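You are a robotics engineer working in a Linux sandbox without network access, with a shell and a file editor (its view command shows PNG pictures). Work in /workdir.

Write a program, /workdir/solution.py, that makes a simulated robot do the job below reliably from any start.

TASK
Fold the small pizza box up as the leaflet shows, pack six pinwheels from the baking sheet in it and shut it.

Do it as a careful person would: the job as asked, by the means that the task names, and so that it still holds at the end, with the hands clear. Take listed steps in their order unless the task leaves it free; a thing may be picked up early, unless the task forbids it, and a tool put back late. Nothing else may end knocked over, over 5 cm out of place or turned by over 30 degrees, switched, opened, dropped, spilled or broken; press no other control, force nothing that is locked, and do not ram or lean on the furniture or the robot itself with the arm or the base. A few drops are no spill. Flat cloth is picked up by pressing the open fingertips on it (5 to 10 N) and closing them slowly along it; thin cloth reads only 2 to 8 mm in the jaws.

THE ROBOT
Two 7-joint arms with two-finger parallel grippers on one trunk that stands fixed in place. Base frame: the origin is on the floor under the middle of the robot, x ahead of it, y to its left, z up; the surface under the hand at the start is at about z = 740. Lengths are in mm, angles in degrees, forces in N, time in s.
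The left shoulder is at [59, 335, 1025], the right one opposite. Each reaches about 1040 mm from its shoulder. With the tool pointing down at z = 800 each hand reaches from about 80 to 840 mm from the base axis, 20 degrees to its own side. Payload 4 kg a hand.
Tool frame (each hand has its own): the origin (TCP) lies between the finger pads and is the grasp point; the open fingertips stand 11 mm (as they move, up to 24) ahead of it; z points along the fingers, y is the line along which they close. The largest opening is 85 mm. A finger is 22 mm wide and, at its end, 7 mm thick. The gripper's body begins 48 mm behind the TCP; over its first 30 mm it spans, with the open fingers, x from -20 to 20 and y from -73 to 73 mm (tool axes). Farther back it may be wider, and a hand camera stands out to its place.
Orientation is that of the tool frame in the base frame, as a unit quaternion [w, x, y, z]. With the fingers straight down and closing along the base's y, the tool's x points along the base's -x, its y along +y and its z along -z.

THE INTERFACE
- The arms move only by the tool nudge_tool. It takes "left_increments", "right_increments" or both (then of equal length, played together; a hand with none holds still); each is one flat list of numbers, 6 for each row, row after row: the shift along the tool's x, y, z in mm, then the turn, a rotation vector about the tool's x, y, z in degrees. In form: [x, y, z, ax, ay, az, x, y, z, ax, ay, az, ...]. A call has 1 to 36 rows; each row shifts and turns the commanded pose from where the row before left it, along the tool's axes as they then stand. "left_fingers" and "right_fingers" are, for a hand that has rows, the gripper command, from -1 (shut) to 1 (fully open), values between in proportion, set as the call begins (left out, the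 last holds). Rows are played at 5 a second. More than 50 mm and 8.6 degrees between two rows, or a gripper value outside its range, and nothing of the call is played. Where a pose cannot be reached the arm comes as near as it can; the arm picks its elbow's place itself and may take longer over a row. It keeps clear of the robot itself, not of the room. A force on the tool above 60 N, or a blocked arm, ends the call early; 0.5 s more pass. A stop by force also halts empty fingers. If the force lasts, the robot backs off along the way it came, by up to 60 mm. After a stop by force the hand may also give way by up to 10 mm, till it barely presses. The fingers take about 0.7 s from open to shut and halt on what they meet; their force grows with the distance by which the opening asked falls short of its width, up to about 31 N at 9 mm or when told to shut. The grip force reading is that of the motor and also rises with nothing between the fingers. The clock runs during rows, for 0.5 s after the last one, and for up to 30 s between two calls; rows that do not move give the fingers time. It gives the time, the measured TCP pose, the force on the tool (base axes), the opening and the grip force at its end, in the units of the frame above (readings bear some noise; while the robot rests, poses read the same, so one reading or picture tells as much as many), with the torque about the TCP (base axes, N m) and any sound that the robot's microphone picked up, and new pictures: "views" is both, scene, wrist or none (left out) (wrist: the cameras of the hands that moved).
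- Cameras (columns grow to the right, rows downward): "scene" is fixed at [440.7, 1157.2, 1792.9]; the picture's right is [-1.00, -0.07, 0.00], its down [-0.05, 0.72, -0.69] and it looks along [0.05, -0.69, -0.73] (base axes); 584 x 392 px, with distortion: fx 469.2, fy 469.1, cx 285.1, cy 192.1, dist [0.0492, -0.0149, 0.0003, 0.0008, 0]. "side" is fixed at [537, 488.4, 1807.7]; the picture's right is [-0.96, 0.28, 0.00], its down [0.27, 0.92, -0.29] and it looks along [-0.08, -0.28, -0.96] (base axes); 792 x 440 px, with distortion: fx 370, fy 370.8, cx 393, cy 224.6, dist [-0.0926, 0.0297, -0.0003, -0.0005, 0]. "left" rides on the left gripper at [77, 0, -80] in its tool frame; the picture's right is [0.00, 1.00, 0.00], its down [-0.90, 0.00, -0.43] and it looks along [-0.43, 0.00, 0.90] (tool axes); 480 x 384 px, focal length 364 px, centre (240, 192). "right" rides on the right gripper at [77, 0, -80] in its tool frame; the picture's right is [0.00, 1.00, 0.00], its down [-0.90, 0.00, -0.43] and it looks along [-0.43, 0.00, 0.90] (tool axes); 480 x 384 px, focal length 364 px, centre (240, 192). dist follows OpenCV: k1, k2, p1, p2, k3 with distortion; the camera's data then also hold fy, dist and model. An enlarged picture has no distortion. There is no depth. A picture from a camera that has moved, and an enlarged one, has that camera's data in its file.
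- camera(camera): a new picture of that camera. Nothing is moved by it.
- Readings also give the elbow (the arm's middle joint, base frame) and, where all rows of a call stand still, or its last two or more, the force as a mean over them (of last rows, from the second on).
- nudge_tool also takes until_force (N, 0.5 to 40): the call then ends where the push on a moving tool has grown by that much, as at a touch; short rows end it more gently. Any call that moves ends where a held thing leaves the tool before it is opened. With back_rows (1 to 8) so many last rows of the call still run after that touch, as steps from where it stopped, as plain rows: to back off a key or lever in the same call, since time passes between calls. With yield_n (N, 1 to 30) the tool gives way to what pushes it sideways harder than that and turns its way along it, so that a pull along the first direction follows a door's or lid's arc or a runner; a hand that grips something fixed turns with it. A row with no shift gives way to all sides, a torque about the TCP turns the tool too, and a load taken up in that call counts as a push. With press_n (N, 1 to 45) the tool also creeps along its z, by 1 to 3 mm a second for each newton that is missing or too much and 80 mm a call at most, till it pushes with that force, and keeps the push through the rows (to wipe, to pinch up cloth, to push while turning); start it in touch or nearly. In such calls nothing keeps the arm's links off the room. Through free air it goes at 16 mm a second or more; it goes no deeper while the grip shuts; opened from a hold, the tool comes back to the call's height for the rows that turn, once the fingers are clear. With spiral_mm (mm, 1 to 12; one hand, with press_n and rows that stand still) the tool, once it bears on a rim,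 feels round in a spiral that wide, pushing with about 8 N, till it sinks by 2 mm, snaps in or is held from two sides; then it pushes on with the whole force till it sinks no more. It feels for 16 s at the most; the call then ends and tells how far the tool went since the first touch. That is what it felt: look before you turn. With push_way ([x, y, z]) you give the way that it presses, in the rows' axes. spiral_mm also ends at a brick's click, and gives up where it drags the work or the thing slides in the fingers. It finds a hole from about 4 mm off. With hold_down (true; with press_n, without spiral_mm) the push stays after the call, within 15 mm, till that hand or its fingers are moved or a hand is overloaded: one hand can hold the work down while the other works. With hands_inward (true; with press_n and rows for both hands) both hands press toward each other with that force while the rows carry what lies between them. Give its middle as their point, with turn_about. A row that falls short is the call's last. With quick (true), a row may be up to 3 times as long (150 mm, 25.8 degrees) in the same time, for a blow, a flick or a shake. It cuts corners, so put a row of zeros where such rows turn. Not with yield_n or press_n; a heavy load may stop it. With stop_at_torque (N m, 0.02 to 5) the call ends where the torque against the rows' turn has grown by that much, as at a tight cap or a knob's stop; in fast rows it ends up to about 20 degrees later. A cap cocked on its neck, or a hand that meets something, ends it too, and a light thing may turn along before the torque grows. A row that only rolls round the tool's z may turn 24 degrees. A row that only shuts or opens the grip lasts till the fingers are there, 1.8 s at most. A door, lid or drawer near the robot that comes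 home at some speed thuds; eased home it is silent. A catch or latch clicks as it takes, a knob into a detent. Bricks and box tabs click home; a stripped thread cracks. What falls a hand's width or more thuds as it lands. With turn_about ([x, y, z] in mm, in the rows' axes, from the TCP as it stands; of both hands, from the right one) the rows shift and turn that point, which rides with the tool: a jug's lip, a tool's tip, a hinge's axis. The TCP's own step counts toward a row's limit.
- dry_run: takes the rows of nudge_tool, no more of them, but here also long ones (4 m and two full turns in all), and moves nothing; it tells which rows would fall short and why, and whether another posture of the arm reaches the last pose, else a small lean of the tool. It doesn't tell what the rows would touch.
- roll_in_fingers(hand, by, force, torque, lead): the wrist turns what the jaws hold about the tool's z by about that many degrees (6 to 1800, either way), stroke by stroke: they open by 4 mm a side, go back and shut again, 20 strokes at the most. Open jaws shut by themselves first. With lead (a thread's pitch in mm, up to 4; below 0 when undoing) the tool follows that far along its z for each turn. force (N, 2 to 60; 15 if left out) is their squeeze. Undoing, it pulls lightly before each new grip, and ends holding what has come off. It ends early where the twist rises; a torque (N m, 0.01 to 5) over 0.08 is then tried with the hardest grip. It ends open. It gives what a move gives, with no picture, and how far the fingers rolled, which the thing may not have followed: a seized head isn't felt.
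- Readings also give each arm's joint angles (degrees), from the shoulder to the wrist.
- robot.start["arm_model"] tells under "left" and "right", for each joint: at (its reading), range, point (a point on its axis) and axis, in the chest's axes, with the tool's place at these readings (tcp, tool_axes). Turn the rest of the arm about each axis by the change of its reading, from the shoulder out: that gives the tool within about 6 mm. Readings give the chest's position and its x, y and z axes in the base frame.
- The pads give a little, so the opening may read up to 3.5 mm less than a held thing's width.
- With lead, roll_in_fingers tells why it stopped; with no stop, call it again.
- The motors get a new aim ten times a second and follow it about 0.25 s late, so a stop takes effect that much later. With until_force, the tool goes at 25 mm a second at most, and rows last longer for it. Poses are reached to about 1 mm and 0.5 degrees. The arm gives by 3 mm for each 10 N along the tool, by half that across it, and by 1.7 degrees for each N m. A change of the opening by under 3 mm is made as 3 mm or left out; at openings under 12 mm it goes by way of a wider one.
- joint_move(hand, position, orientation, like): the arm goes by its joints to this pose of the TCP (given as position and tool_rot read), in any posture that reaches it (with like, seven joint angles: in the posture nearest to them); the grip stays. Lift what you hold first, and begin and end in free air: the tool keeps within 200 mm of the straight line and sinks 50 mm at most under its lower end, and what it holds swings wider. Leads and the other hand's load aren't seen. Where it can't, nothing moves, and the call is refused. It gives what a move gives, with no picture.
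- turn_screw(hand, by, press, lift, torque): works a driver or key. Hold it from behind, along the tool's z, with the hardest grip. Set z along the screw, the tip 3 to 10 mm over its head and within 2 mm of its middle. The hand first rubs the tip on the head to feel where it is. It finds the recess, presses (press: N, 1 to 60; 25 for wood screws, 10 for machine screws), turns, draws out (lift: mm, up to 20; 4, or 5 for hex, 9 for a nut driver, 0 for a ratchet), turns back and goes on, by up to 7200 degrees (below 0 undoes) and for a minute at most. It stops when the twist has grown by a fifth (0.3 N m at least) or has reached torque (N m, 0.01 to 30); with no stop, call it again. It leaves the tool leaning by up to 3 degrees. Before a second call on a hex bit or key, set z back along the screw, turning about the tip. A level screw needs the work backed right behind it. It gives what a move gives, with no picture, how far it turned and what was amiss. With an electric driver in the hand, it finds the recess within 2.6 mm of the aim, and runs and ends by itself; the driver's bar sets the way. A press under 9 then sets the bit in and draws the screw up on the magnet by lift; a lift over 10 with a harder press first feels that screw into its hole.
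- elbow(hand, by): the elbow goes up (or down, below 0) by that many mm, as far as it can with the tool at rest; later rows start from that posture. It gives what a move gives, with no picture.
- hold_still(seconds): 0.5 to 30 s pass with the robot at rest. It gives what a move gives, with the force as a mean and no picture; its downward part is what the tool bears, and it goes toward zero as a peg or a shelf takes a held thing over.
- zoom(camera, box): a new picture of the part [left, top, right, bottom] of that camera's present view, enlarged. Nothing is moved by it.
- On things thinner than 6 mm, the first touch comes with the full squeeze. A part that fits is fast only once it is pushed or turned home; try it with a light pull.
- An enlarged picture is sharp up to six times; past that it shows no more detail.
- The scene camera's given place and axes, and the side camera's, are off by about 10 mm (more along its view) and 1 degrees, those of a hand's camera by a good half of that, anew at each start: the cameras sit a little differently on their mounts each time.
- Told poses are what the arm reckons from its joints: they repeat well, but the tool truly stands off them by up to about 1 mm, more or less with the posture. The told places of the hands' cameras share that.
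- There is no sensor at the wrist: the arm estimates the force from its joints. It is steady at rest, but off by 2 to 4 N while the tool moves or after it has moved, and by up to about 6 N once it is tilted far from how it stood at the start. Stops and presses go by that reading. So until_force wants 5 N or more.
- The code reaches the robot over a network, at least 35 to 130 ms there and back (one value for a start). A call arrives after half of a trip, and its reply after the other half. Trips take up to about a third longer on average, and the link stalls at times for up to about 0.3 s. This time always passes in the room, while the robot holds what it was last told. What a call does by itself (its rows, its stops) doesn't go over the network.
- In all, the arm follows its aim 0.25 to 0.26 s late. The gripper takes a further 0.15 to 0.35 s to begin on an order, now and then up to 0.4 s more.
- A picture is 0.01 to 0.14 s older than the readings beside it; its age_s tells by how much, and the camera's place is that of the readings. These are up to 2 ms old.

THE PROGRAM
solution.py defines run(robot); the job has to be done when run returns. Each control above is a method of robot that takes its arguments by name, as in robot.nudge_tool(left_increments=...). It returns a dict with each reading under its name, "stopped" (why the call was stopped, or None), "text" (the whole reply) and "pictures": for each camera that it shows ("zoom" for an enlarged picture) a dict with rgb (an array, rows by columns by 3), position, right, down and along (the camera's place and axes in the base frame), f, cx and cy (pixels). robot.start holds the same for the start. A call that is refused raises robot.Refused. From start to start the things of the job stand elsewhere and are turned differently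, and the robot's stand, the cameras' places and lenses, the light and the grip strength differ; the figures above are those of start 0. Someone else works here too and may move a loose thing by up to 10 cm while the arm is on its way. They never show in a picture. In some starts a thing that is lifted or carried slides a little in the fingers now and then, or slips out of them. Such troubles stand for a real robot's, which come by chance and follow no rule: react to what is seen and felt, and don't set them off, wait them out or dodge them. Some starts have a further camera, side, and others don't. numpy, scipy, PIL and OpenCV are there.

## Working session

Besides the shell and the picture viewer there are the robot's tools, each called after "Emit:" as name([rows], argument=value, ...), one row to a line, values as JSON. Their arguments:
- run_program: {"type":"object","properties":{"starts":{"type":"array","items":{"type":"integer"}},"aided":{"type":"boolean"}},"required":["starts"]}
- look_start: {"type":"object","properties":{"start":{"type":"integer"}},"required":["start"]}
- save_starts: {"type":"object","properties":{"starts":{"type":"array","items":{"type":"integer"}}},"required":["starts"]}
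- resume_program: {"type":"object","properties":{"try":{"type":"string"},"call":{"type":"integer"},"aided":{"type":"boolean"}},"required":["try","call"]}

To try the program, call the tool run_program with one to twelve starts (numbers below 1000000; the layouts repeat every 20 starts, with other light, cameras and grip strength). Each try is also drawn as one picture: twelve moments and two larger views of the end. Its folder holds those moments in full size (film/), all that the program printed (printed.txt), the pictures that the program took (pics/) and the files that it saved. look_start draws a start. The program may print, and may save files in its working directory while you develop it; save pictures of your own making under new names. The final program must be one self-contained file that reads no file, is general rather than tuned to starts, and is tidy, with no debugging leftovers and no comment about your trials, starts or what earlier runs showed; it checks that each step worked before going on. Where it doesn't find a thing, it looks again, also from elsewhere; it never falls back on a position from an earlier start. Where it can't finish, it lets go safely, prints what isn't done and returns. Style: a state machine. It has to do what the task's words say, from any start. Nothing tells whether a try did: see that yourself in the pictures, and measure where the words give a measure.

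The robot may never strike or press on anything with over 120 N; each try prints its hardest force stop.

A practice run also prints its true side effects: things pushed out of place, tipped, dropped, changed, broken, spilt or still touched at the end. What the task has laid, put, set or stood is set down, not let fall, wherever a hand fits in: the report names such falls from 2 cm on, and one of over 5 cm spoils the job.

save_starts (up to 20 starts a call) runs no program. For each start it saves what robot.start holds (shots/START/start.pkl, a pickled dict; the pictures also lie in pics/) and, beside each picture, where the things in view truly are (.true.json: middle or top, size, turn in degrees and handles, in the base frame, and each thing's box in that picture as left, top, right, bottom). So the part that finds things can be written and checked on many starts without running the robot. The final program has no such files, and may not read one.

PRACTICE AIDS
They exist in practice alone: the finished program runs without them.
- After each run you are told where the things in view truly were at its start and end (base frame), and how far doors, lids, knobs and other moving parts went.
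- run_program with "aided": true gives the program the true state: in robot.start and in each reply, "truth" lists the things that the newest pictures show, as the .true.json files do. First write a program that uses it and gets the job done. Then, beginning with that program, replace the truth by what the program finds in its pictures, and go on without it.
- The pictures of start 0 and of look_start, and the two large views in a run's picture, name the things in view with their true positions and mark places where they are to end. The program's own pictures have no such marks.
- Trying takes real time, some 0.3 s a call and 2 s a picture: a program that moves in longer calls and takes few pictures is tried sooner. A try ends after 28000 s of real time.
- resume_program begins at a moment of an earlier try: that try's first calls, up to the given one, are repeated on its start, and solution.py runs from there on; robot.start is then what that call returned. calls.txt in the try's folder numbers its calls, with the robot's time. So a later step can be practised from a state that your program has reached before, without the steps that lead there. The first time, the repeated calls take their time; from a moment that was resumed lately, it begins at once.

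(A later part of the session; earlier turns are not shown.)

```bash
cd /workdir; cat src/p3_fold.py
```

```text
# ---------------------------------------------------------------- placing the blank

def slide_blank(hands, shift):
    """Draw the blank along under the left fingertips, which lag a little."""
    spot = vec(0, 70, 3, 0, 0, 180)
    hands.move(LEFT, shifted(spot, dz=60), gap=0)
    hands.move(LEFT, shifted(spot, dz=10), step=25)
    spot[2] = hands.touch(LEFT, depth=22)
    hands.holding.add(LEFT)
    hands.move(LEFT, shifted(spot, *(1.1 * shift + 4 * unit(shift))), step=5, contact=True, press_n=12)
    hands.lift(LEFT, 130)


def turn_blank(hands, angle):
    """Push the end of the flap sideways: the blank swings about a point near the middle of its floor."""
    su, pivot = (NEAR if angle < 0 else FAR), vec(0, -20, 0)
    lean = 22 if su == NEAR else 0

    def at(a, off, z):
        point = pivot + about_z(a) @ (vec(su * (88 + off), 367, z) - pivot)
        return vec(*point, lean * cos(a), lean * sin(a), 270 + a)

    on_card = su * min(abs(angle), 20) + 2 * su
    hands.move(LEFT, at(on_card, 0, 110), gap=0)
    hands.move(LEFT, at(on_card, 0, 14), step=25)
    z = hands.touch(LEFT, depth=20) - 2 * HALF_CARD
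    hands.move(LEFT, at(on_card, 0, 20), at(0, 12, 20), at(0, 12, z), step=20)
    hands.move(LEFT, *[at(a, 0, z) for a in np.linspace(0, angle, 8)], step=8, contact=True)
    hands.move(LEFT, at(angle, 8, z + 6), at(angle, 8, 130), step=30)


# ---------------------------------------------------------------- folding strokes

def scoop(hands, hand, edge, outward, roll, push, rise, gap=60, clear=8):
    """Lift a flat edge off the table: press a pad against it and draw it up by friction.

    The other hand must hold the blank down.
    """
    edge, outward = vec(*edge), vec(*outward)
    point = pad_edge(gap, roll, outward)

    def at(distance, z):
        return vec(*(edge + distance * outward), z, *(5 * outward), roll)

    def resistance():
        return hands.force(hand)[:2] @ outward

    def beyond():
        return (hands.measured(hand, point)[:2] - edge) @ outward

    hands.move(hand, at(clear, 110), point=point, gap=gap)
    hands.move(hand, at(clear, 7), point=point, step=20)
    table = hands.touch(hand, point)
    hands.move(hand, at(2, table - 1.5), point=point, step=2, contact=True)
    for force in (9, push):
        hands.stay(hand, 6, press_n=force, push_way=hands.way(hand, (*(-0.97 * outward), -0.25)))
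    caught = beyond() > -12
    if caught:
        hands.move(hand, shifted(hands.pose(hand, point), dz=rise + 3), point=point, step=1.2, contact=True,
                   press_n=push, push_way=hands.way(hand, (*-outward, 0)))
    back = max(8 - beyond(), 0) * outward + 0.35 * resistance() * outward
    hands.move(hand, shifted(hands.pose(hand, point), *back, 0 if caught else 10), point=point, step=8, contact=True)
    hands.sync(hand)


def overfold(hands, hand, hinge, outward, length, roll, angle, lean, dwell, first=12):
    """Slip a fingertip under a raised edge and fold its panel to `angle`, so that the crease takes a set."""
    hinge, outward, lean, gap = vec(*hinge), vec(*outward), vec(*lean), 60
    point = pad_edge(gap, roll, outward)

    def at(distance, z, leaning=0.0):
        return vec(*(hinge + distance * outward), z, *(5 * outward + leaning * lean), roll)

    def bearing(a):
        leaning = np.clip((a - 70) / 50, 0, 1)
        if a < 80:
            return at(length * cos(a) + HALF_CARD * sin(a) - 5 * (80 - a) / 70,
                      max(2, HALF_CARD + length * sin(a) - 12), leaning)
        return at((length - 12) * cos(a) + HALF_CARD * sin(a),
                  (length - 12) * sin(a) + HALF_CARD * (1 - cos(a)), leaning)

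    if hands.pose(hand)[2] > 100:
        hands.move(hand, at(length + 8, 110), point=point, gap=gap)
    hands.move(hand, at(length + 8, 15), point=point, step=20, gap=gap)
    hands.move(hand, at(length + 8, 2), *map(bearing, [*range(first, angle, 7), angle]),
               point=point, step=8, contact=True)
    hands.wait(dwell)
    hands.move(hand, *map(bearing, range(angle - 12, int(0.55 * angle) - 12, -12)), point=point, step=12)
    clear = shifted(hands.pose(hand, point), *(4 * outward))
    hands.move(hand, clear, shifted(clear, dz=70), point=point)


def fold_ear(hands, hand, su, sv, attitude, side_angle, angle, dwell):
    """Circle the hinge of a standing side's ear with the shut fingers."""
    hinge = vec(su * (SIDE_HINGE + 28 * cos(side_angle) / sin(side_angle)), sv * EAR_HINGE)

    def at(a, off=0, z=16):
        along, outward = vec(-su * sin(a), sv * cos(a)), vec(su * cos(a), sv * sin(a))
        wide, thick = abs(outward @ about_z(attitude[2])[:2, :2])
        half = max(11 * wide + 6.5 * thick, 6.5 * wide + 13 * thick)
        return vec(*(hinge + 40 * along + (HALF_CARD + half + off) * outward), z, *attitude)

    hands.move(hand, at(0, 8, 110), gap=0)
    hands.move(hand, at(0, 8), step=25)
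    hands.move(hand, *map(at, [*range(0, angle, 10), angle]), step=9)
    hands.wait(dwell)
    hands.move(hand, *map(at, range(angle - 15, 70, -15)), at(75, 3), at(75, 3, 100), step=16)


def straighten_side(hands, su):
    """Push a side past upright again: folding its ear draws it outward."""
    def at(distance, z):
        return vec(su * (SIDE_HINGE + distance), -70, z, 0, -5, -90)

    hands.move(RIGHT, at(28, 100), at(28, 38), at(12, 38), step=10)
    hands.wait(1)
    hands.move(RIGHT, at(28, 38), at(28, 100), step=15)


def front_finger(gap):
    return pad_edge(gap, 0, vec(0, -1))


def at_front(v, z, lean):
    return vec(0, v, z, 0, lean, 0)


def raise_front_wall(hands, wall):
    """Slip one finger under the front wall, now at this angle, and stand it up.

    The other finger ends over the inner wall.
    """
    point, sprung_back, low = front_finger(76), wall > 35, np.clip(WALL_HEIGHT * sin(wall) - 9, 3, 6)

    def under(a):
        lean = 45 if sprung_back else min(45, 10 + 0.7 * max(0, a - 20))
        corner = vec(0, FRONT_HINGE, HALF_CARD) + 50 * heading(180 - a) + HALF_CARD * heading(270 - a)
        _, v, z = corner - 13 * heading(180 - max(a, 90 - lean)) + 4 * max(0, 1 - a / 60) * V
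        return at_front(v, max(low, z), -lean)

    first, before = (40, at_front(-150, 22, -45)) if sprung_back else (10, at_front(-171, low, -10))
    hands.move(RIGHT, shifted(before, dz=107), point=point, gap=76)
    hands.move(RIGHT, shifted(before, dz=17), point=point, step=15)
    hands.move(RIGHT, before, *map(under, range(first, 90, 6)), at_front(-103, 37, -45), point=point, step=8)


def roll_inner_wall(hands):
    """With one finger before the front wall, lay the other's tip on the inner wall and roll it in over the ears."""
    hands.move(RIGHT, at_front(-104, 39, -66), point=front_finger(76), turn=4)
    for gap in (66, 56, 46, 36):
        hands.move(RIGHT, *[at_front(-104.5, 39, -66)] * 3, point=front_finger(gap), gap=gap)
    swing = (-105, 35, -46), (-105.5, 30, -38), (-106, 24, -31), (-104.5, 21, -18), (-104, 22, 0)
    hands.move(RIGHT, *[at_front(*pose) for pose in swing], point=front_finger(36), step=3, turn=3)
    hands.grip(RIGHT, 27, 3)


def pinch_inner_wall(hands):
    """The tabs catch on the floor: pinch both walls and rock the hand, so that the pad lifts them over."""
    def at(z, lean):
        return at_front(-103.5 - 0.016 * (52 - z) * max(lean, 0), z, lean)

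    gap = 27
    for z in (16, 13, 11):
        hands.move(RIGHT, at(z, 0), at(z, 12), point=front_finger(gap), step=4, turn=2, contact=True)
        hands.grip(RIGHT, 0)
        for lean in (12, 8, 4, 0, -4):
            hands.move(RIGHT, at(z, lean), point=front_finger(hands.gap(RIGHT)), turn=1.5, contact=True)
            if lean < 12 and hands.gap(RIGHT) < 11:
                hands.release(RIGHT, 22)
                return
        gap = min(29, hands.gap(RIGHT) + 7)
        hands.release(RIGHT, gap)
    raise Trouble("the inner wall did not go down")


def at_double_wall(z):
    return vec(0, DOUBLE_WALL, z, 0, 0, 0)


def align_tabs(hands):
    """Pinch the foot of the double wall, which brings the tabs over their slots.  Tells whether it is double."""
    hands.move(RIGHT, at_double_wall(min(75, hands.pose(RIGHT)[2])), gap=22)
    hands.move(RIGHT, at_double_wall(8), step=8)
    hands.grip(RIGHT, 0, 5)
    double = 7.5 < hands.gap(RIGHT) < 12
    hands.release(RIGHT, 22)
    hands.move(RIGHT, at_double_wall(75), step=15)
    return double


def press_tabs(hands, force):
    """Press on the top of the double wall, so that the tabs go into their slots, and harder once they have clicked."""
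    hands.release(RIGHT, 0)
    hands.move(RIGHT, shifted(at_double_wall(59), dv=1), step=8)
    hands.holding.add(RIGHT)
    hands.stay(RIGHT, 12, press_n=force)
    if hands.clicks >= 2:
        hands.stay(RIGHT, 12, press_n=34)
    hands.lift(RIGHT, 75)


PINCH_Z = 23.0


def pinch_front(hands, hand, roll):
    """Take the locked front wall between the pads."""
    pose = vec(0, DOUBLE_WALL, PINCH_Z, 0, 0, roll)
    hands.move(hand, shifted(pose, dz=75), gap=36)
    hands.move(hand, pose, step=15)
    hands.grip(hand, 0, 5)
    if not 6 < hands.gap(hand) < 13:
        raise Trouble("the front wall is not between the fingers")


def tip_tray(hands, slide):
    """Holding the front wall, stand the tray on its back edge: this folds the back wall, with the lid lying flat."""
    most = 88

    def at(tilt, moved):
        hinge = vec(0, BACK_HINGE - moved, HALF_CARD - 0.08 * min(tilt, 10))
        point = hinge - (BACK_HINGE - DOUBLE_WALL) * heading(-tilt) + (PINCH_Z - HALF_CARD) * heading(90 - tilt)
        return vec(*point, 0, tilt, 180)

    hands.move(LEFT, *[at(tilt, slide * tilt / most) for tilt in range(2, most + 1, 2)], step=10)
    hands.wait(4)
    hands.move(LEFT, *[at(tilt, slide) for tilt in range(most - 4, -1, -4)], step=16)


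def twist_in_fork(hands, at, first, last, dwell):
    """Turn the nearly shut fingers, a panel between them, along at(angle, share of the way), and let it spring back."""
    hands.grip(LEFT, 6, 5)
    hands.move(LEFT, *[at(a, (a - first) / (last - first)) for a in range(last, first + 6, -6)][::-1], turn=6)
    hands.wait(dwell)
    rest = int(0.55 * last)
    hands.move(LEFT, *[at(a, (a - rest) / (last - rest)) for a in range(last - 8, rest, -8)])
    hands.release(LEFT, 22)
    return rest


def fold_wing(hands, su, slope, angle):
    """Fold a wing, now at `angle`, of the open lid, which rests at this slope."""
    roll, first = 180 if su == FAR else 0, max(0, round(angle))

    def at(a, lifted, along=150, out=22):
        hinge, length, face = lid_axes(slope + 11 * min(1, 3 * lifted))
        wing, tilt = su * cos(a) * U + sin(a) * face, 0.375 * a
        point = hinge + su * WING_HINGE * U + along * length + out * wing
        return pose_along(point, -cos(tilt) * length - sin(tilt) * wing, wing, roll - su * a)

    start = at(first, 0, 250, 27)
    hands.move(LEFT, vec(*start[:2], 300, 0, 30, start[5]), start, gap=70)
    hands.move(LEFT, at(first, 0, 155), step=20)
    end = at(twist_in_fork(hands, at, first, 126, 5), 0, 210, 67)
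    hands.move(LEFT, end, vec(*end[:2], 300, 0, 30, end[5]))


def fold_flap(hands, slope, angle):
    """Fold the flap, now at `angle`, of the open lid, which rests at this slope."""
    first = max(0, round(angle))

    def at(a, lowered, out=11):
        hinge, length, face = lid_axes(slope - 5 * min(1, 1.3 * lowered))
        flap = cos(a) * length + sin(a) * face
        return pose_along(hinge + LID_LENGTH * length + out * flap, -flap, U, 180)

    start = at(max(first, 10), 0, 80)
    hands.move(LEFT, vec(*start[:2], 300, 0, 30, 180), start, gap=70)
    hands.move(LEFT, at(max(first, 10), 0, 16), step=20)
    hands.move(LEFT, at(twist_in_fork(hands, at, first, 120, 5), 0, 110))


# ---------------------------------------------------------------- packing

SPOTS = [(u, v) for v in (38, -30) for u in (55, 0, -55)]
GRASP_Z, HOVER_Z, OVER_WALL_Z = 32.0, 85.0, 92.0          # heights of the TCP


def free_roll(middle, others):
    """The roll at which the fingers fit best between other pinwheels and the box's walls."""
    def room(roll):
        fingers = [middle[:2] + (about_z(roll) @ vec(x, y, 0))[:2] for x in (-11, 11) for y in (-38, 38)]
        return min(8, *[np.linalg.norm(f - other[:2]) - PINWHEEL_RADIUS for f in fingers for other in others],
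                   *[abs(abs(f).max() - 98) - 12 for f in fingers])

    return max((0, -30, -60, -90, -120, -150), key=room)


def apart(a, b):
    return math.hypot(a[0] - b[0], a[1] - b[1])


def grip_gently(hands):
    """Close on soft food, a hair more each time, till the fingers just bear on it."""
    gap = 44.2
    while gap > 37:
        hands.grip(RIGHT, gap, 3)
        squeeze = hands.squeeze(RIGHT)
        if squeeze > 0.7:
            hands.stay(RIGHT, 1)
            squeeze = (squeeze + hands.squeeze(RIGHT)) / 2
        if squeeze >= 1.2:
            return
        hands.grip(RIGHT, gap + 5, 1)
        gap -= 0.3 if squeeze > 0.6 else 0.55


def shows_held(view, hands):
    """Whether the right camera's picture shows a pinwheel between the fingers."""
    position, rotation = hands.tool(RIGHT)
    top = position + patch(vec(-2, 0, GRASP_Z - SHEET_FLOOR - PINWHEEL_HEIGHT), 4, 2.0) @ rotation.T
    return dough_at(view, top).mean() > 0.5


# ---------------------------------------------------------------- shutting

def astride_corner(su, raised, lean, along, out=0.0, behind=0.0, gap=60):
    """One finger behind the lid, which is raised by this angle, and the other outside its wing."""
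    hinge, length, face = lid_axes(min(raised, 90), max(raised - 90, 0))
    attitude = vec(*lean, 235 if su == FAR else -55)
    rotation = orientation(attitude)
    sy = np.sign(su * rotation[0, 1])
    inner, outer = ([rotation @ vec(x, side * gap / 2, tip_depth(gap)) for x in (-11, 11)] for side in (-sy, sy))
    inner, outer = max(inner, key=lambda p: p @ face), min(outer, key=lambda p: su * p[0])
    point = hinge + along * length - (HALF_CARD + behind) * face - inner
    depth = (point + outer - hinge) @ face + behind
    point[0] = su * (WING_HINGE + HALF_CARD - depth * sin(7) + out) - outer[0]
    return vec(*point, *attitude)


def astride_flap(lid, flap, out=0.0, above=0.0, gap=36):
    """One finger on the lid and the other in front of its flap."""
    hinge, length, face = lid_axes(90, lid)
    attitude = vec(0, -15, 0)
    inner, outer = (orientation(attitude) @ vec(0, side * gap / 2, tip_depth(gap)) for side in (1, -1))
    front = sin(flap) * length - cos(flap) * face
    v, z = np.linalg.solve([face[1:], front[1:]], [(hinge - inner) @ face - HALF_CARD - above,
                                                   (hinge + LID_LENGTH * length - outer) @ front + HALF_CARD + out])
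    return vec(0, v, z, *attitude)


def on_lid(lid, u, along, attitude):
    """The shut fingers resting on the lid."""
    hinge, length, face = lid_axes(90, lid)
    rotation = orientation(attitude)
    corner = max(rotation @ vec(x, y, 0) @ face for x in (-11, 11) for y in (-6.5, 6.5))
    return vec(*(hinge + u * U + along * length - (HALF_CARD + corner) * face - rotation @ TIP), *attitude)


def raise_lid(hands, raised):
    """Reach behind the open lid with the left hand and stand it up; gives the angle at which it then stands."""
    def at(a, *place):
        return astride_corner(FAR, a, (8 * min(a - 30, 70) / 70, np.clip(81.6 - 0.72 * a, 8, 55)), *place)

    start, standing = at(raised, 250, 30, 32), max(94, round(raised) + 4)
    hands.move(LEFT, vec(100, 330, 300, 0, 20, 200), vec(*start[:2], max(260, start[2]), *start[3:]), start,
               point=TCP, gap=60)
    hands.move(LEFT, at(raised, 158, 30, 32), point=TCP, step=20)
    hands.move(LEFT, *[at(a, 158, 22) for a in [*np.arange(raised + 1, standing, 4), standing]], point=TCP, step=15)
    return standing


def guide_wings(hands, standing):
    """With a hand on each corner of the standing lid, press the wings in and lead them inside the sides."""
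    def both(raised, out=0.0):
        k = np.clip((raised - 102) / 40, 0, 1)
        return (astride_corner(FAR, raised, (8, 8 - 8 * k), 158 - 30 * k, out),
                astride_corner(NEAR, raised, (-8, -14 - 10 * k), 158 - 30 * k, out))

    hands.move(RIGHT, vec(-150, 60, 330, -8, -14, -55), astride_corner(NEAR, standing, (-8, -14), 250, 27, 12),
               point=TCP, gap=60)
    hands.move(RIGHT, astride_corner(NEAR, standing, (-8, -14), 158, 27, 12), point=TCP, step=20)
    hands.move_both(both(standing, 22), both(standing), step=5)
    hands.move_both(*map(both, [*range(standing + 2, 150, 3), 150]), both(150, 12))


def keep_lid_down(hands):
    """Change the left hand's grip for one fingertip on the lid, then take the right hand off."""
    pose = on_lid(66, 40, 75, (8, 12, 270))
    hands.move(LEFT, shifted(hands.pose(LEFT), 5, 20, 60))
    hands.move(LEFT, shifted(pose, 0, 15, 50), shifted(pose, 0, 5, 10), point=TCP, gap=0)
    hands.move(LEFT, pose, point=TCP, step=3)
    hands.move(RIGHT, shifted(hands.pose(RIGHT), -5, 10, 70))


def take_flap(hands):
    """Set the right hand astride the lid's front edge, and the left behind the box so that it cannot slide."""
    start = astride_flap(62, 104, 12, 8)
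    hands.move(RIGHT, shifted(start, 0, -10, 30), start, point=TCP, step=15, gap=36)
    hands.move(RIGHT, astride_flap(66, 104, 10), astride_flap(70, 104, 8), point=TCP, step=5)
    hands.move(LEFT, shifted(hands.pose(LEFT), 0, 20, 40), vec(0, 130, 100, 0, 0, 270))
    hands.move(LEFT, vec(0, 130, 30, 0, 0, 270), vec(0, 115, 30, 0, 0, 270),
               point=vec(0, 0, tip_depth(70)), step=20, gap=70)


def tuck_flap(hands):
    """Bend the flap in and lower the lid, so that the flap goes down behind the front wall."""
    hands.move(RIGHT, astride_flap(70, 106, -6), point=TCP, step=3)
    for lid in (74, 78, 80, 82):
        hands.move(RIGHT, astride_flap(lid, 139 - lid / 2, -6), point=TCP, step=3)
        if hands.force(RIGHT)[2] > 14:
            raise Trouble("the flap stands on the front wall")
    hands.move(RIGHT, astride_flap(83, 95, 2), point=TCP, step=3)
    hands.move(RIGHT, astride_flap(83, 95, 2, 25), point=TCP, step=6)


def press_lid(hands):
    hands.move(RIGHT, vec(0, -60, 110, 0, 0, 0), gap=0)
    for lid in (80, 86, 88, 90, 91, 92):
        hands.move(RIGHT, on_lid(lid, 0, 165, (0, 0, 0)), point=TCP, step=4)
        if hands.force(RIGHT)[2] > 12:
            break
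    hands.wait(8)
    hands.lift(RIGHT, 130)


def reopen_lid(hands, lid):
    """Put the shut fingers under the flap of the half-shut lid and swing it up."""
    def at(a, along=190):
        hinge, length, face = lid_axes(90, a)
        return vec(*(hinge + along * length + 48 * face), 0, -a, 0)

    hands.move(RIGHT, shifted(at(lid + 2, 260), dz=100), at(lid + 2, 260), gap=0)
    hands.move(RIGHT, *map(at, np.arange(lid + 2, 0, -6)), step=12)
    hands.move(RIGHT, shifted(hands.pose(RIGHT), 0, -60, 60))
```

```bash
cd /workdir; cat src/p1_vision.py src/p1b_table.py src/p1c_food.py
```

```text
# ---------------------------------------------------------------- seeing the box

def sample_folds(spacing=6.0):
    """Points along the creases of the flat blank: panel, point and the crease's direction."""
    names, points, tangents = [], [], []
    for name, panel in BLANK.items():
        if panel.parent:
            a, b = vec(*panel.outline[0], HALF_CARD), vec(*panel.outline[-1], HALF_CARD)
            count = int(np.linalg.norm(b - a) / spacing)
            names += [name] * count
            points += [a + (b - a) * (k + 1) / (count + 1) for k in range(count)]
            tangents += [unit(b - a)] * count
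    return np.array(names), np.array(points), np.array(tangents)


FOLD_PANEL, FOLD_POINT, FOLD_TANGENT = sample_folds()
FRONT_EARS = [ear_name(su, -1) for su in (NEAR, FAR)]
PANEL_NUMBER = {name: k for k, name in enumerate(BLANK)}
EDGE_NUMBER = np.array([PANEL_NUMBER[name] for name in EDGE_PANEL])
FOLD_NUMBER = np.array([PANEL_NUMBER[name] for name in FOLD_PANEL])


@dataclass(frozen=True)
class Box:
    """Where the box stands and how far each of its panels is folded; `doubtful` panels are not sought in pictures."""
    frame: Frame
    angles: dict = field(default_factory=dict)
    doubtful: tuple = ()

    def having(self, angles):
        return replace(self, angles={**self.angles, **angles})

    def angle(self, name):
        return self.angles.get(name, 0.0)

    def placings(self):
        """Rotations and shifts that take each flat panel to its place in the base frame."""
        placed = fold(self.angles)
        return (np.array([about_z(self.frame.yaw) @ placed[name][0] for name in BLANK]),
                self.frame.world([placed[name][1] for name in BLANK]))


def rotate_each(rotations, vectors):
    return np.einsum("nij,nj->ni", rotations, vectors)


def first_hit(placings, eye, targets):
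    """How far, as a share of the way to each target, the ray from the eye runs till it meets card."""
    nearest = np.full(len(targets), np.inf)
    for panel, rotation, shift in zip(BLANK.values(), *placings):
        start, rays = (eye - shift) @ rotation, (targets - eye) @ rotation
        share = (HALF_CARD - start[2]) / (rays[:, 2] + 1e-9)
        met = (share > 0) & inside(start[:2] + share[:, None] * rays[:, :2], panel.outline)
        nearest[met] = np.minimum(nearest[met], share[met])
    return nearest


def read(image, pixels):
    """The image's values at these pixel positions, and 0 outside it."""
    flat = np.clip(pixels.reshape(-1, 2) - 0.5, -9, 9999).astype(np.float32)
    grid = np.resize(flat, (len(flat) // 1024 + 1, 1024, 2))
    values = cv2.remap(image, grid, None, cv2.INTER_LINEAR)
    return values.reshape(-1, *image.shape[2:])[:len(flat)].reshape(*pixels.shape[:-1], *image.shape[2:])


class View:
    """A hand camera's picture.

    `error` is the camera's calibration, shared by all its pictures: a shift and
    a turn in its own axes, and how many pixels bright things bloom.
    `robot` lists balls (middle, radius) that cover the arms.
    `tint` is the colour in which this camera shows white; if it is not known
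    yet, the brightest part of the picture is taken for white card.
    """

    def __init__(self, picture, error, robot, tint=None):
        self.error = error
        self.position = np.asarray(picture["position"], float)
        self.axes = unit(np.array([picture[k] for k in ("right", "down", "along")], float))
        self.focal, self.centre = picture["f"], vec(picture["cx"], picture["cy"])
        rgb = cv2.GaussianBlur(np.asarray(picture["rgb"], np.float32), (0, 0), 0.6)
        least = rgb.min(axis=2)
        brightest = np.maximum(rgb[least >= np.percentile(least, 92)].mean(axis=0), 1)
        self.tint = brightest / brightest.mean() if tint is None else tint
        self.rgb = rgb * (200 / brightest.mean() / self.tint)
        self.white = self.rgb.min(axis=2) - np.ptp(self.rgb, axis=2)
        rays = self.rays(np.indices(least.shape)[::-1, ::4, ::4].transpose(1, 2, 0) + 2.0)
        clear = np.ones(rays.shape[:2], np.float32)
        for middle, radius in robot:
            way = middle - self.eye
            if way @ way > (radius + 5) ** 2:
                clear[rays @ way > math.sqrt(way @ way - radius ** 2)] = 0
        self.clear = np.pad(np.kron(clear, np.ones((4, 4), np.float32))[4:-4, 4:-4], 4)

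    @property
    def eye(self):
        return self.position + self.error[:3] @ self.axes

    def project(self, points):
        seen = (points - self.eye) @ (turned(self.error[3:6]).T @ self.axes).T
        return self.centre + self.focal * seen[..., :2] / np.maximum(seen[..., 2:], 1.0)

    def rays(self, pixels):
        flat = (np.asarray(pixels, float) - self.centre) / self.focal
        return unit(np.concatenate([flat, np.ones_like(flat[..., :1])], -1) @ turned(self.error[3:6]).T @ self.axes)

    def ground(self, pixels, z):
        """Where the rays through these pixels reach the height z."""
        rays = self.rays(pixels)
        return self.eye + rays * (z - self.eye[2]) / np.minimum(rays[..., 2:], -1e-3)

    def shows(self, pixels):
        return read(self.clear, pixels) > 0.99


@dataclass
class Contour:
    """Points of the box at which a picture should step from bright card to something darker."""
    panel: np.ndarray             # number of the panel
    flat: np.ndarray              # the point on the flat blank
    point: np.ndarray             # the point in the base frame
    outward: np.ndarray           # square to the edge and to the line of sight

    def __getitem__(self, chosen):
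        return Contour(self.panel[chosen], self.flat[chosen], self.point[chosen], self.outward[chosen])

    def moved(self, placings):
        return rotate_each(placings[0][self.panel], self.flat) + placings[1][self.panel]


def contour(box, eye):
    """The cut edges that show from the eye, and the creases that stand out against the table."""
    placings = rotations, shifts = box.placings()
    turn = rotations[EDGE_NUMBER]
    rays = unit(rotate_each(turn, EDGE_POINT) + shifts[EDGE_NUMBER] - eye)
    facing = np.sum(turn[:, :, 2] * rays, axis=1)
    outward = unit(np.cross(rotate_each(turn, np.cross(EDGE_NORMAL, UP)), rays))
    outward *= np.sign(np.sum(outward * rotate_each(turn, EDGE_NORMAL), axis=1))[:, None]
    flat = EDGE_POINT - HALF_CARD * np.sign(facing)[:, None] * UP
    cuts = Contour(EDGE_NUMBER, flat, rotate_each(turn, flat) + shifts[EDGE_NUMBER], outward)
    enclosed = np.isin(EDGE_PANEL, FRONT_EARS) & (box.angle("inner wall") > 90)
    parts = [cuts[~enclosed & (abs(facing) > 0.1) & (first_hit(placings, eye, cuts.point) > 0.995)
                  & (first_hit(placings, eye, cuts.point + 4.5 * outward) > 1.02)]]
    turn = rotations[FOLD_NUMBER]
    middle = rotate_each(turn, FOLD_POINT) + shifts[FOLD_NUMBER]
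    across = unit(np.cross(rotate_each(turn, FOLD_TANGENT), middle - eye))
    for outward in (across, -across):
        flat = FOLD_POINT + HALF_CARD * np.einsum("nji,nj->ni", turn, outward)
        folds = Contour(FOLD_NUMBER, flat, middle + HALF_CARD * outward, outward)
        parts.append(folds[np.isinf(first_hit(placings, eye, middle + outward))
                           & np.isinf(first_hit(placings, eye, middle + 7 * outward))
                           & np.isfinite(first_hit(placings, eye, middle - 3 * outward))])
    whole = Contour(*(np.concatenate([getattr(part, k) for part in parts])
                      for k in ("panel", "flat", "point", "outward")))
    return whole[~np.isin(whole.panel, [PANEL_NUMBER[name] for name in box.doubtful])]


def contrast(bright, dark):
    return (bright - dark) / (abs(bright) + abs(dark) + 30)


def trace(view, box, reach):
    """Seek each contour point's step in the picture, up to `reach` pixels off.

    Gives the points that the picture shows, their directions in it, the
    pixels where the steps are, and whether a step was found.
    """
    edge = contour(box, view.eye)
    pixels = view.project(edge.point)
    normals = unit(view.project(edge.point + edge.outward) - pixels + 1e-9)
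    shown = view.shows(pixels - 3 * normals) & view.shows(pixels + 3 * normals)
    edge, pixels, normals = edge[shown], pixels[shown], normals[shown]
    offsets = np.arange(-reach - 1.5, reach + 1.6, 0.5)
    along = normals[:, ::-1] * vec(1, -1)
    lines = pixels[:, None] + offsets[:, None] * normals[:, None]
    profile = sum(read(view.white, lines + k * along[:, None]) for k in (-2, 0, 2)) / 3
    drop = profile[:, :-4] - profile[:, 4:]
    weighted = drop * np.exp(-0.5 * (offsets[2:-2] / reach) ** 2)
    peak = (drop[:, 1:-1] >= drop[:, :-2]) & (drop[:, 1:-1] > drop[:, 2:])
    rows = np.arange(len(drop))
    best = np.argmax(np.where(peak, weighted[:, 1:-1], -1), axis=1) + 1
    before, at, after = (drop[rows, best + k] for k in (-1, 0, 1))
    shift = offsets[best + 2] + 0.25 * (after - before) / np.maximum(2 * at - before - after, 1e-6)
    found = peak[rows, best - 1] & (contrast(profile[rows, best], profile[rows, best + 4]) > 0.06)
    return edge, normals, pixels + np.where(found, shift, 0)[:, None] * normals, found


@dataclass
class Sighting:
    """A fit of the box to pictures."""
    box: Box
    share: float                  # of the contour points in view, those that lie on a step
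    spread: float                 # how loosely the pictures fix the box's place, mm
    panel_shares: dict            # the same share for each panel with enough points in view

    @property
    def good(self):
        return self.share > 0.6 and self.spread < 1.5


CAMERA_TOLERANCE = vec(6, 6, 12, 0.8, 0.8, 0.8, 0.5)
WIDE_REACHES = (28, 20, 14, 10, 8, 5, 3, 3, 2)             # for a camera that is not calibrated yet


def fit(views, box, loose=None, cameras=(), reaches=(12, 8, 5, 3, 3, 2)):
    """Fit the box's place, the `loose` angles (name: tolerance) and these cameras' errors."""
    loose = loose or {}
    first = np.concatenate([[box.frame.x, box.frame.y, box.frame.yaw], [box.angle(k) for k in loose], *cameras])
    tolerance = np.concatenate([[100, 100, 30], list(loose.values()), *[CAMERA_TOLERANCE] * len(cameras)])

    def apply(values):
        for error, new in zip(cameras, values[3 + len(loose):].reshape(-1, 7)):
            error[:] = new
        return replace(box, frame=Frame(*values[:3])).having(dict(zip(loose, values[3:])))

    def misfit(values):
        placings = apply(values).placings()
        return np.concatenate([
            np.sum((view.project(edge.moved(placings)) - pixels) * normals, axis=1) + view.error[6]
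            for view, (edge, normals, pixels, _) in zip(views, traces)])

    values = first.copy()
    for reach in reaches:
        traces = [trace(view, apply(values), reach) for view in views]
        found = np.concatenate([each[3] for each in traces])
        gaps = misfit(values)
        slopes = np.array([misfit(values + 0.01 * step) - gaps for step in np.eye(len(values))]).T / 0.01
        change = np.zeros(len(values))
        for _ in range(5):
            weight = found / (1 + ((gaps + slopes @ change) / (0.25 * reach)) ** 2)
            stiffness = slopes.T @ (weight[:, None] * slopes) + np.diag(tolerance ** -2.0)
            change = -np.linalg.solve(stiffness, slopes.T @ (weight * gaps) + (values - first) / tolerance ** 2)
        values = values + change
    hit = found & (abs(misfit(values)) < 1.5)
    panel = np.concatenate([each[0].panel for each in traces])
    spread = math.sqrt(np.diag(np.linalg.inv(stiffness))[:3] @ vec(1, 1, 4))
    shares = {name: hit[panel == k].mean() for name, k in PANEL_NUMBER.items() if (panel == k).sum() >= 6}
    return Sighting(apply(values), hit.sum() / max(len(hit), 1), spread, shares)


def search(views, box, span, turn, step=9.0):
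    """The best match for the box within `span` mm and `turn` degrees of where it is expected."""
    grid = np.arange(-span, span + 1, step)
    shifts = np.stack(np.meshgrid(grid, grid, [0.0]), -1).reshape(-1, 1, 3)
    frames = [replace(box.frame, yaw=box.frame.yaw + a) for a in np.arange(-turn, turn + 1, step / 3)]
    scores = np.zeros((len(frames), len(shifts)))
    for view in views:
        edge = contour(box, view.eye)[::3]
        points, outward = box.frame.local(edge.point), 0.8 * step * edge.outward @ about_z(box.frame.yaw)
        white = cv2.GaussianBlur(view.white, (0, 0), 1.5)
        for score, frame in zip(scores, frames):
            inner, outer = (view.project(frame.world(points + d * outward) + shifts) for d in (-1, 1))
            match = np.clip(contrast(read(white, inner), read(white, outer)) / 0.15, -0.5, 1) - 0.4
            score += np.sum(match * (view.shows(inner) & view.shows(outer)), axis=1)
    best, shift = np.unravel_index(scores.argmax(), scores.shape)
    dx, dy, _ = shifts[shift, 0]
    return replace(box, frame=Frame(box.frame.x + dx, box.frame.y + dy, frames[best].yaw))


def scan_angle(views, box, names, angles):
    """The angle of the panel names[0] at which the pictures best show the edges of these panels."""
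    numbers = [PANEL_NUMBER[name] for name in names]
    scores = []
    for angle in angles:
        score = 0.0
        for view in views:
            edge = contour(box.having({names[0]: angle}), view.eye)
            edge = edge[np.isin(edge.panel, numbers)]
            inner, outer = (view.project(edge.point + d * edge.outward) for d in (-2, 2))
            match = np.clip(contrast(read(view.white, inner), read(view.white, outer)) / 0.15, -0.5, 1) - 0.3
            score += np.sum(match * view.shows(inner))
        scores.append(score)
    return float(angles[int(np.argmax(scores))])


def lid_angle(views, box):
    """The angle of the lid at which two pictures agree on the print on its outer face; None if they never do."""
    across, along = (grid[..., None] for grid in np.meshgrid(np.arange(-84, 85, 2.0), np.arange(10, 185, 2.0)))

    def likeness(lid):
        hinge, length, face = lid_axes(90, lid)
        points = box.frame.world(hinge + across * U + along * length - HALF_CARD * face)
        pixels = [view.project(points) for view in views]
        shown = views[0].shows(pixels[0]) & views[1].shows(pixels[1])
        faces = [read(view.white, at) for view, at in zip(views, pixels)]
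        prints = [(cv2.GaussianBlur(each, (0, 0), 1.5) - cv2.GaussianBlur(each, (0, 0), 8))[shown] for each in faces]
        return np.corrcoef(*prints)[0, 1] if shown.mean() > 0.4 else 0.0

    score, lid = max((likeness(lid), lid) for lid in range(40, 96))
    return lid if score > 0.6 else None


# ---------------------------------------------------------------- seeing the table

MAP_CORNER, MAP_SHAPE, MAP_STEP = vec(120, -300), (160, 240), 5.0

# Room that the blank and the hands need: rows of (u, v, clearance).
OUTLINE_NEEDS = np.column_stack([EDGE_POINT[::6, :2], np.full(len(EDGE_POINT[::6]), 12)])
WORK_NEEDS = np.array([(-165, 0, 12), (-146, -150, 5), (-146, 150, 5), (-135, 320, 0), (-80, 384, 5), (80, 384, 10),
                       *[(u, -207, 18) for u in range(-90, 91, 30)], (0, -220, 20), (146, -156, 18),
                       *[(175, v, 30) for v in range(-160, 161, 40)], *[(150, v, 25) for v in range(200, 341, 35)]])


def places(yaws):
    return (Frame(x, y, yaw) for x in range(380, 601, 5) for y in range(80, 331, 10) for yaw in yaws)


class Table:
    """The x of the table's near edge, and a map of the distance to whatever is neither bare table nor blank."""

    def __init__(self, views, box):
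        cells = MAP_CORNER + MAP_STEP * np.indices(MAP_SHAPE).reshape(2, -1).T
        points = np.column_stack([cells, np.full(len(cells), TABLE_Z)])
        bare = np.zeros(len(cells), bool)
        for view in views:
            pixels = view.project(points)
            red, green, blue = read(view.rgb, pixels).T
            bare |= view.shows(pixels) & (green > 1.07 * red) & (green > blue) & (green > 20)
        bare = cv2.morphologyEx(bare.reshape(MAP_SHAPE).astype(np.uint8), cv2.MORPH_OPEN, np.ones((3, 3)))
        flat = box.frame.local(points)[:, :2]
        blank = np.any([inside(flat, panel.outline) for panel in BLANK.values()], axis=0).reshape(MAP_SHAPE)
        free = bare | cv2.dilate(blank.astype(np.uint8), np.ones((3, 3)))
        first_row = np.argmax(bare.sum(axis=1) >= 8)
        free[:first_row + 3] = 1
        free = cv2.morphologyEx(free, cv2.MORPH_CLOSE, np.ones((3, 3)))
        self.edge = MAP_CORNER[0] + MAP_STEP * (first_row - 1)
        self.room = MAP_STEP * (cv2.distanceTransform(free, cv2.DIST_L2, 3)
                                - cv2.distanceTransform(1 - free, cv2.DIST_L2, 3))

    def crowding(self, frame, needs, overhang=0):
        """How far the room falls short of the needs; they may stand out over the edge by `overhang`."""
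        points = frame.world(needs * vec(1, 1, 0))[:, :2]
        room = read(self.room, (points - MAP_CORNER)[:, ::-1] / MAP_STEP + 0.5)
        lack = np.maximum(needs[:, 2] - np.minimum(room, points[:, 0] - self.edge + overhang), 0)
        return (lack.max() / 4) ** 2 + np.sum((lack / 12) ** 2)

    def cost(self, frame):
        """How badly the blank would lie here, for the arms' reach and for the room that the hands need."""
        awkward = ((frame.x - 455) / 30) ** 2 + ((frame.y - 185) / 45) ** 2 + (frame.yaw / 5) ** 2
        return awkward + self.crowding(frame, WORK_NEEDS)

    def best_place(self):
        return min(places(range(-12, 13, 3)), key=self.cost)

    def turning_place(self, start, goal):
        """A place on the way at which the blank has room to turn to the goal's yaw."""
        def cost(frame):
            ways = [math.hypot(frame.x - end.x, frame.y - end.y) for end in (start, goal)]
            passed = [replace(frame, yaw=yaw) for yaw in np.linspace(start.yaw, goal.yaw, 4)]
            passed += [Frame((frame.x + end.x) / 2, (frame.y + end.y) / 2, end.yaw) for end in (start, goal)]
            return (ways[0] / 60 + ways[1] / 90 + ((frame.x - 470) / 60) ** 2
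                    + max(self.crowding(each, OUTLINE_NEEDS, 150) for each in passed)
                    + self.crowding(passed[3], OUTLINE_NEEDS, 20))

        return min([start, *places([start.yaw])], key=cost)


# ---------------------------------------------------------------- seeing the pinwheels

PINWHEEL_HEIGHT, PINWHEEL_RADIUS = 23.0, 22.0
SHEET_FLOOR, BOX_FLOOR = 4.0, 3.0
PINWHEEL_Z = SHEET_FLOOR + PINWHEEL_HEIGHT / 2


def patch(middle, half, step):
    """A level square of points around this one."""
    offsets = step * (np.indices((2 * half + 1,) * 2).transpose(1, 2, 0) - half)
    return middle + np.dstack([offsets, np.zeros(offsets.shape[:2])])


def dough_at(view, points):
    red, green, blue = np.moveaxis(read(view.rgb, view.project(points)), -1, 0)
    return (red > 1.8 * blue + 4) & (red > 1.17 * green)


def shows_spiral(view, middle):
    """Whether the pinwheel's upper face bears the red spiral; its underside is plain."""
    red, green, _ = np.moveaxis(read(view.rgb, view.project(patch(middle + 11 * UP, 10, 1.0))), -1, 0)
    return np.std(green / (red + 1)) > 0.035


def find_pinwheels(view, table_edge):
    """The middles of the round orange things on the table."""
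    step = 1.5
    grid = patch(view.ground(view.centre, TABLE_Z + PINWHEEL_Z), 200, step)
    dough = cv2.morphologyEx(dough_at(view, grid).astype(np.uint8), cv2.MORPH_CLOSE, np.ones((3, 3)))
    depth = step * cv2.distanceTransform(dough, cv2.DIST_L2, 5) * (grid[..., 0] > table_edge)
    found = []
    while depth.max() > 0.7 * PINWHEEL_RADIUS:
        peak = np.unravel_index(depth.argmax(), depth.shape)
        middle, radius = grid[peak], depth[peak]
        depth[np.linalg.norm(grid - middle, axis=2) < 1.5 * radius] = 0
        for _ in range(3):
            apart = np.linalg.norm(grid - middle, axis=2)
            middle = grid[(apart < PINWHEEL_RADIUS + 5) & (dough > 0)].mean(axis=0)
        ring = abs(apart - PINWHEEL_RADIUS - 8) < 1
        clear = np.mean((dough[ring] == 0) & view.shows(view.project(grid[ring])))
        if radius < 1.35 * PINWHEEL_RADIUS and clear > 0.45 and view.shows(view.project(grid[apart < 14])).all():
            found.append(middle)
    return found
```

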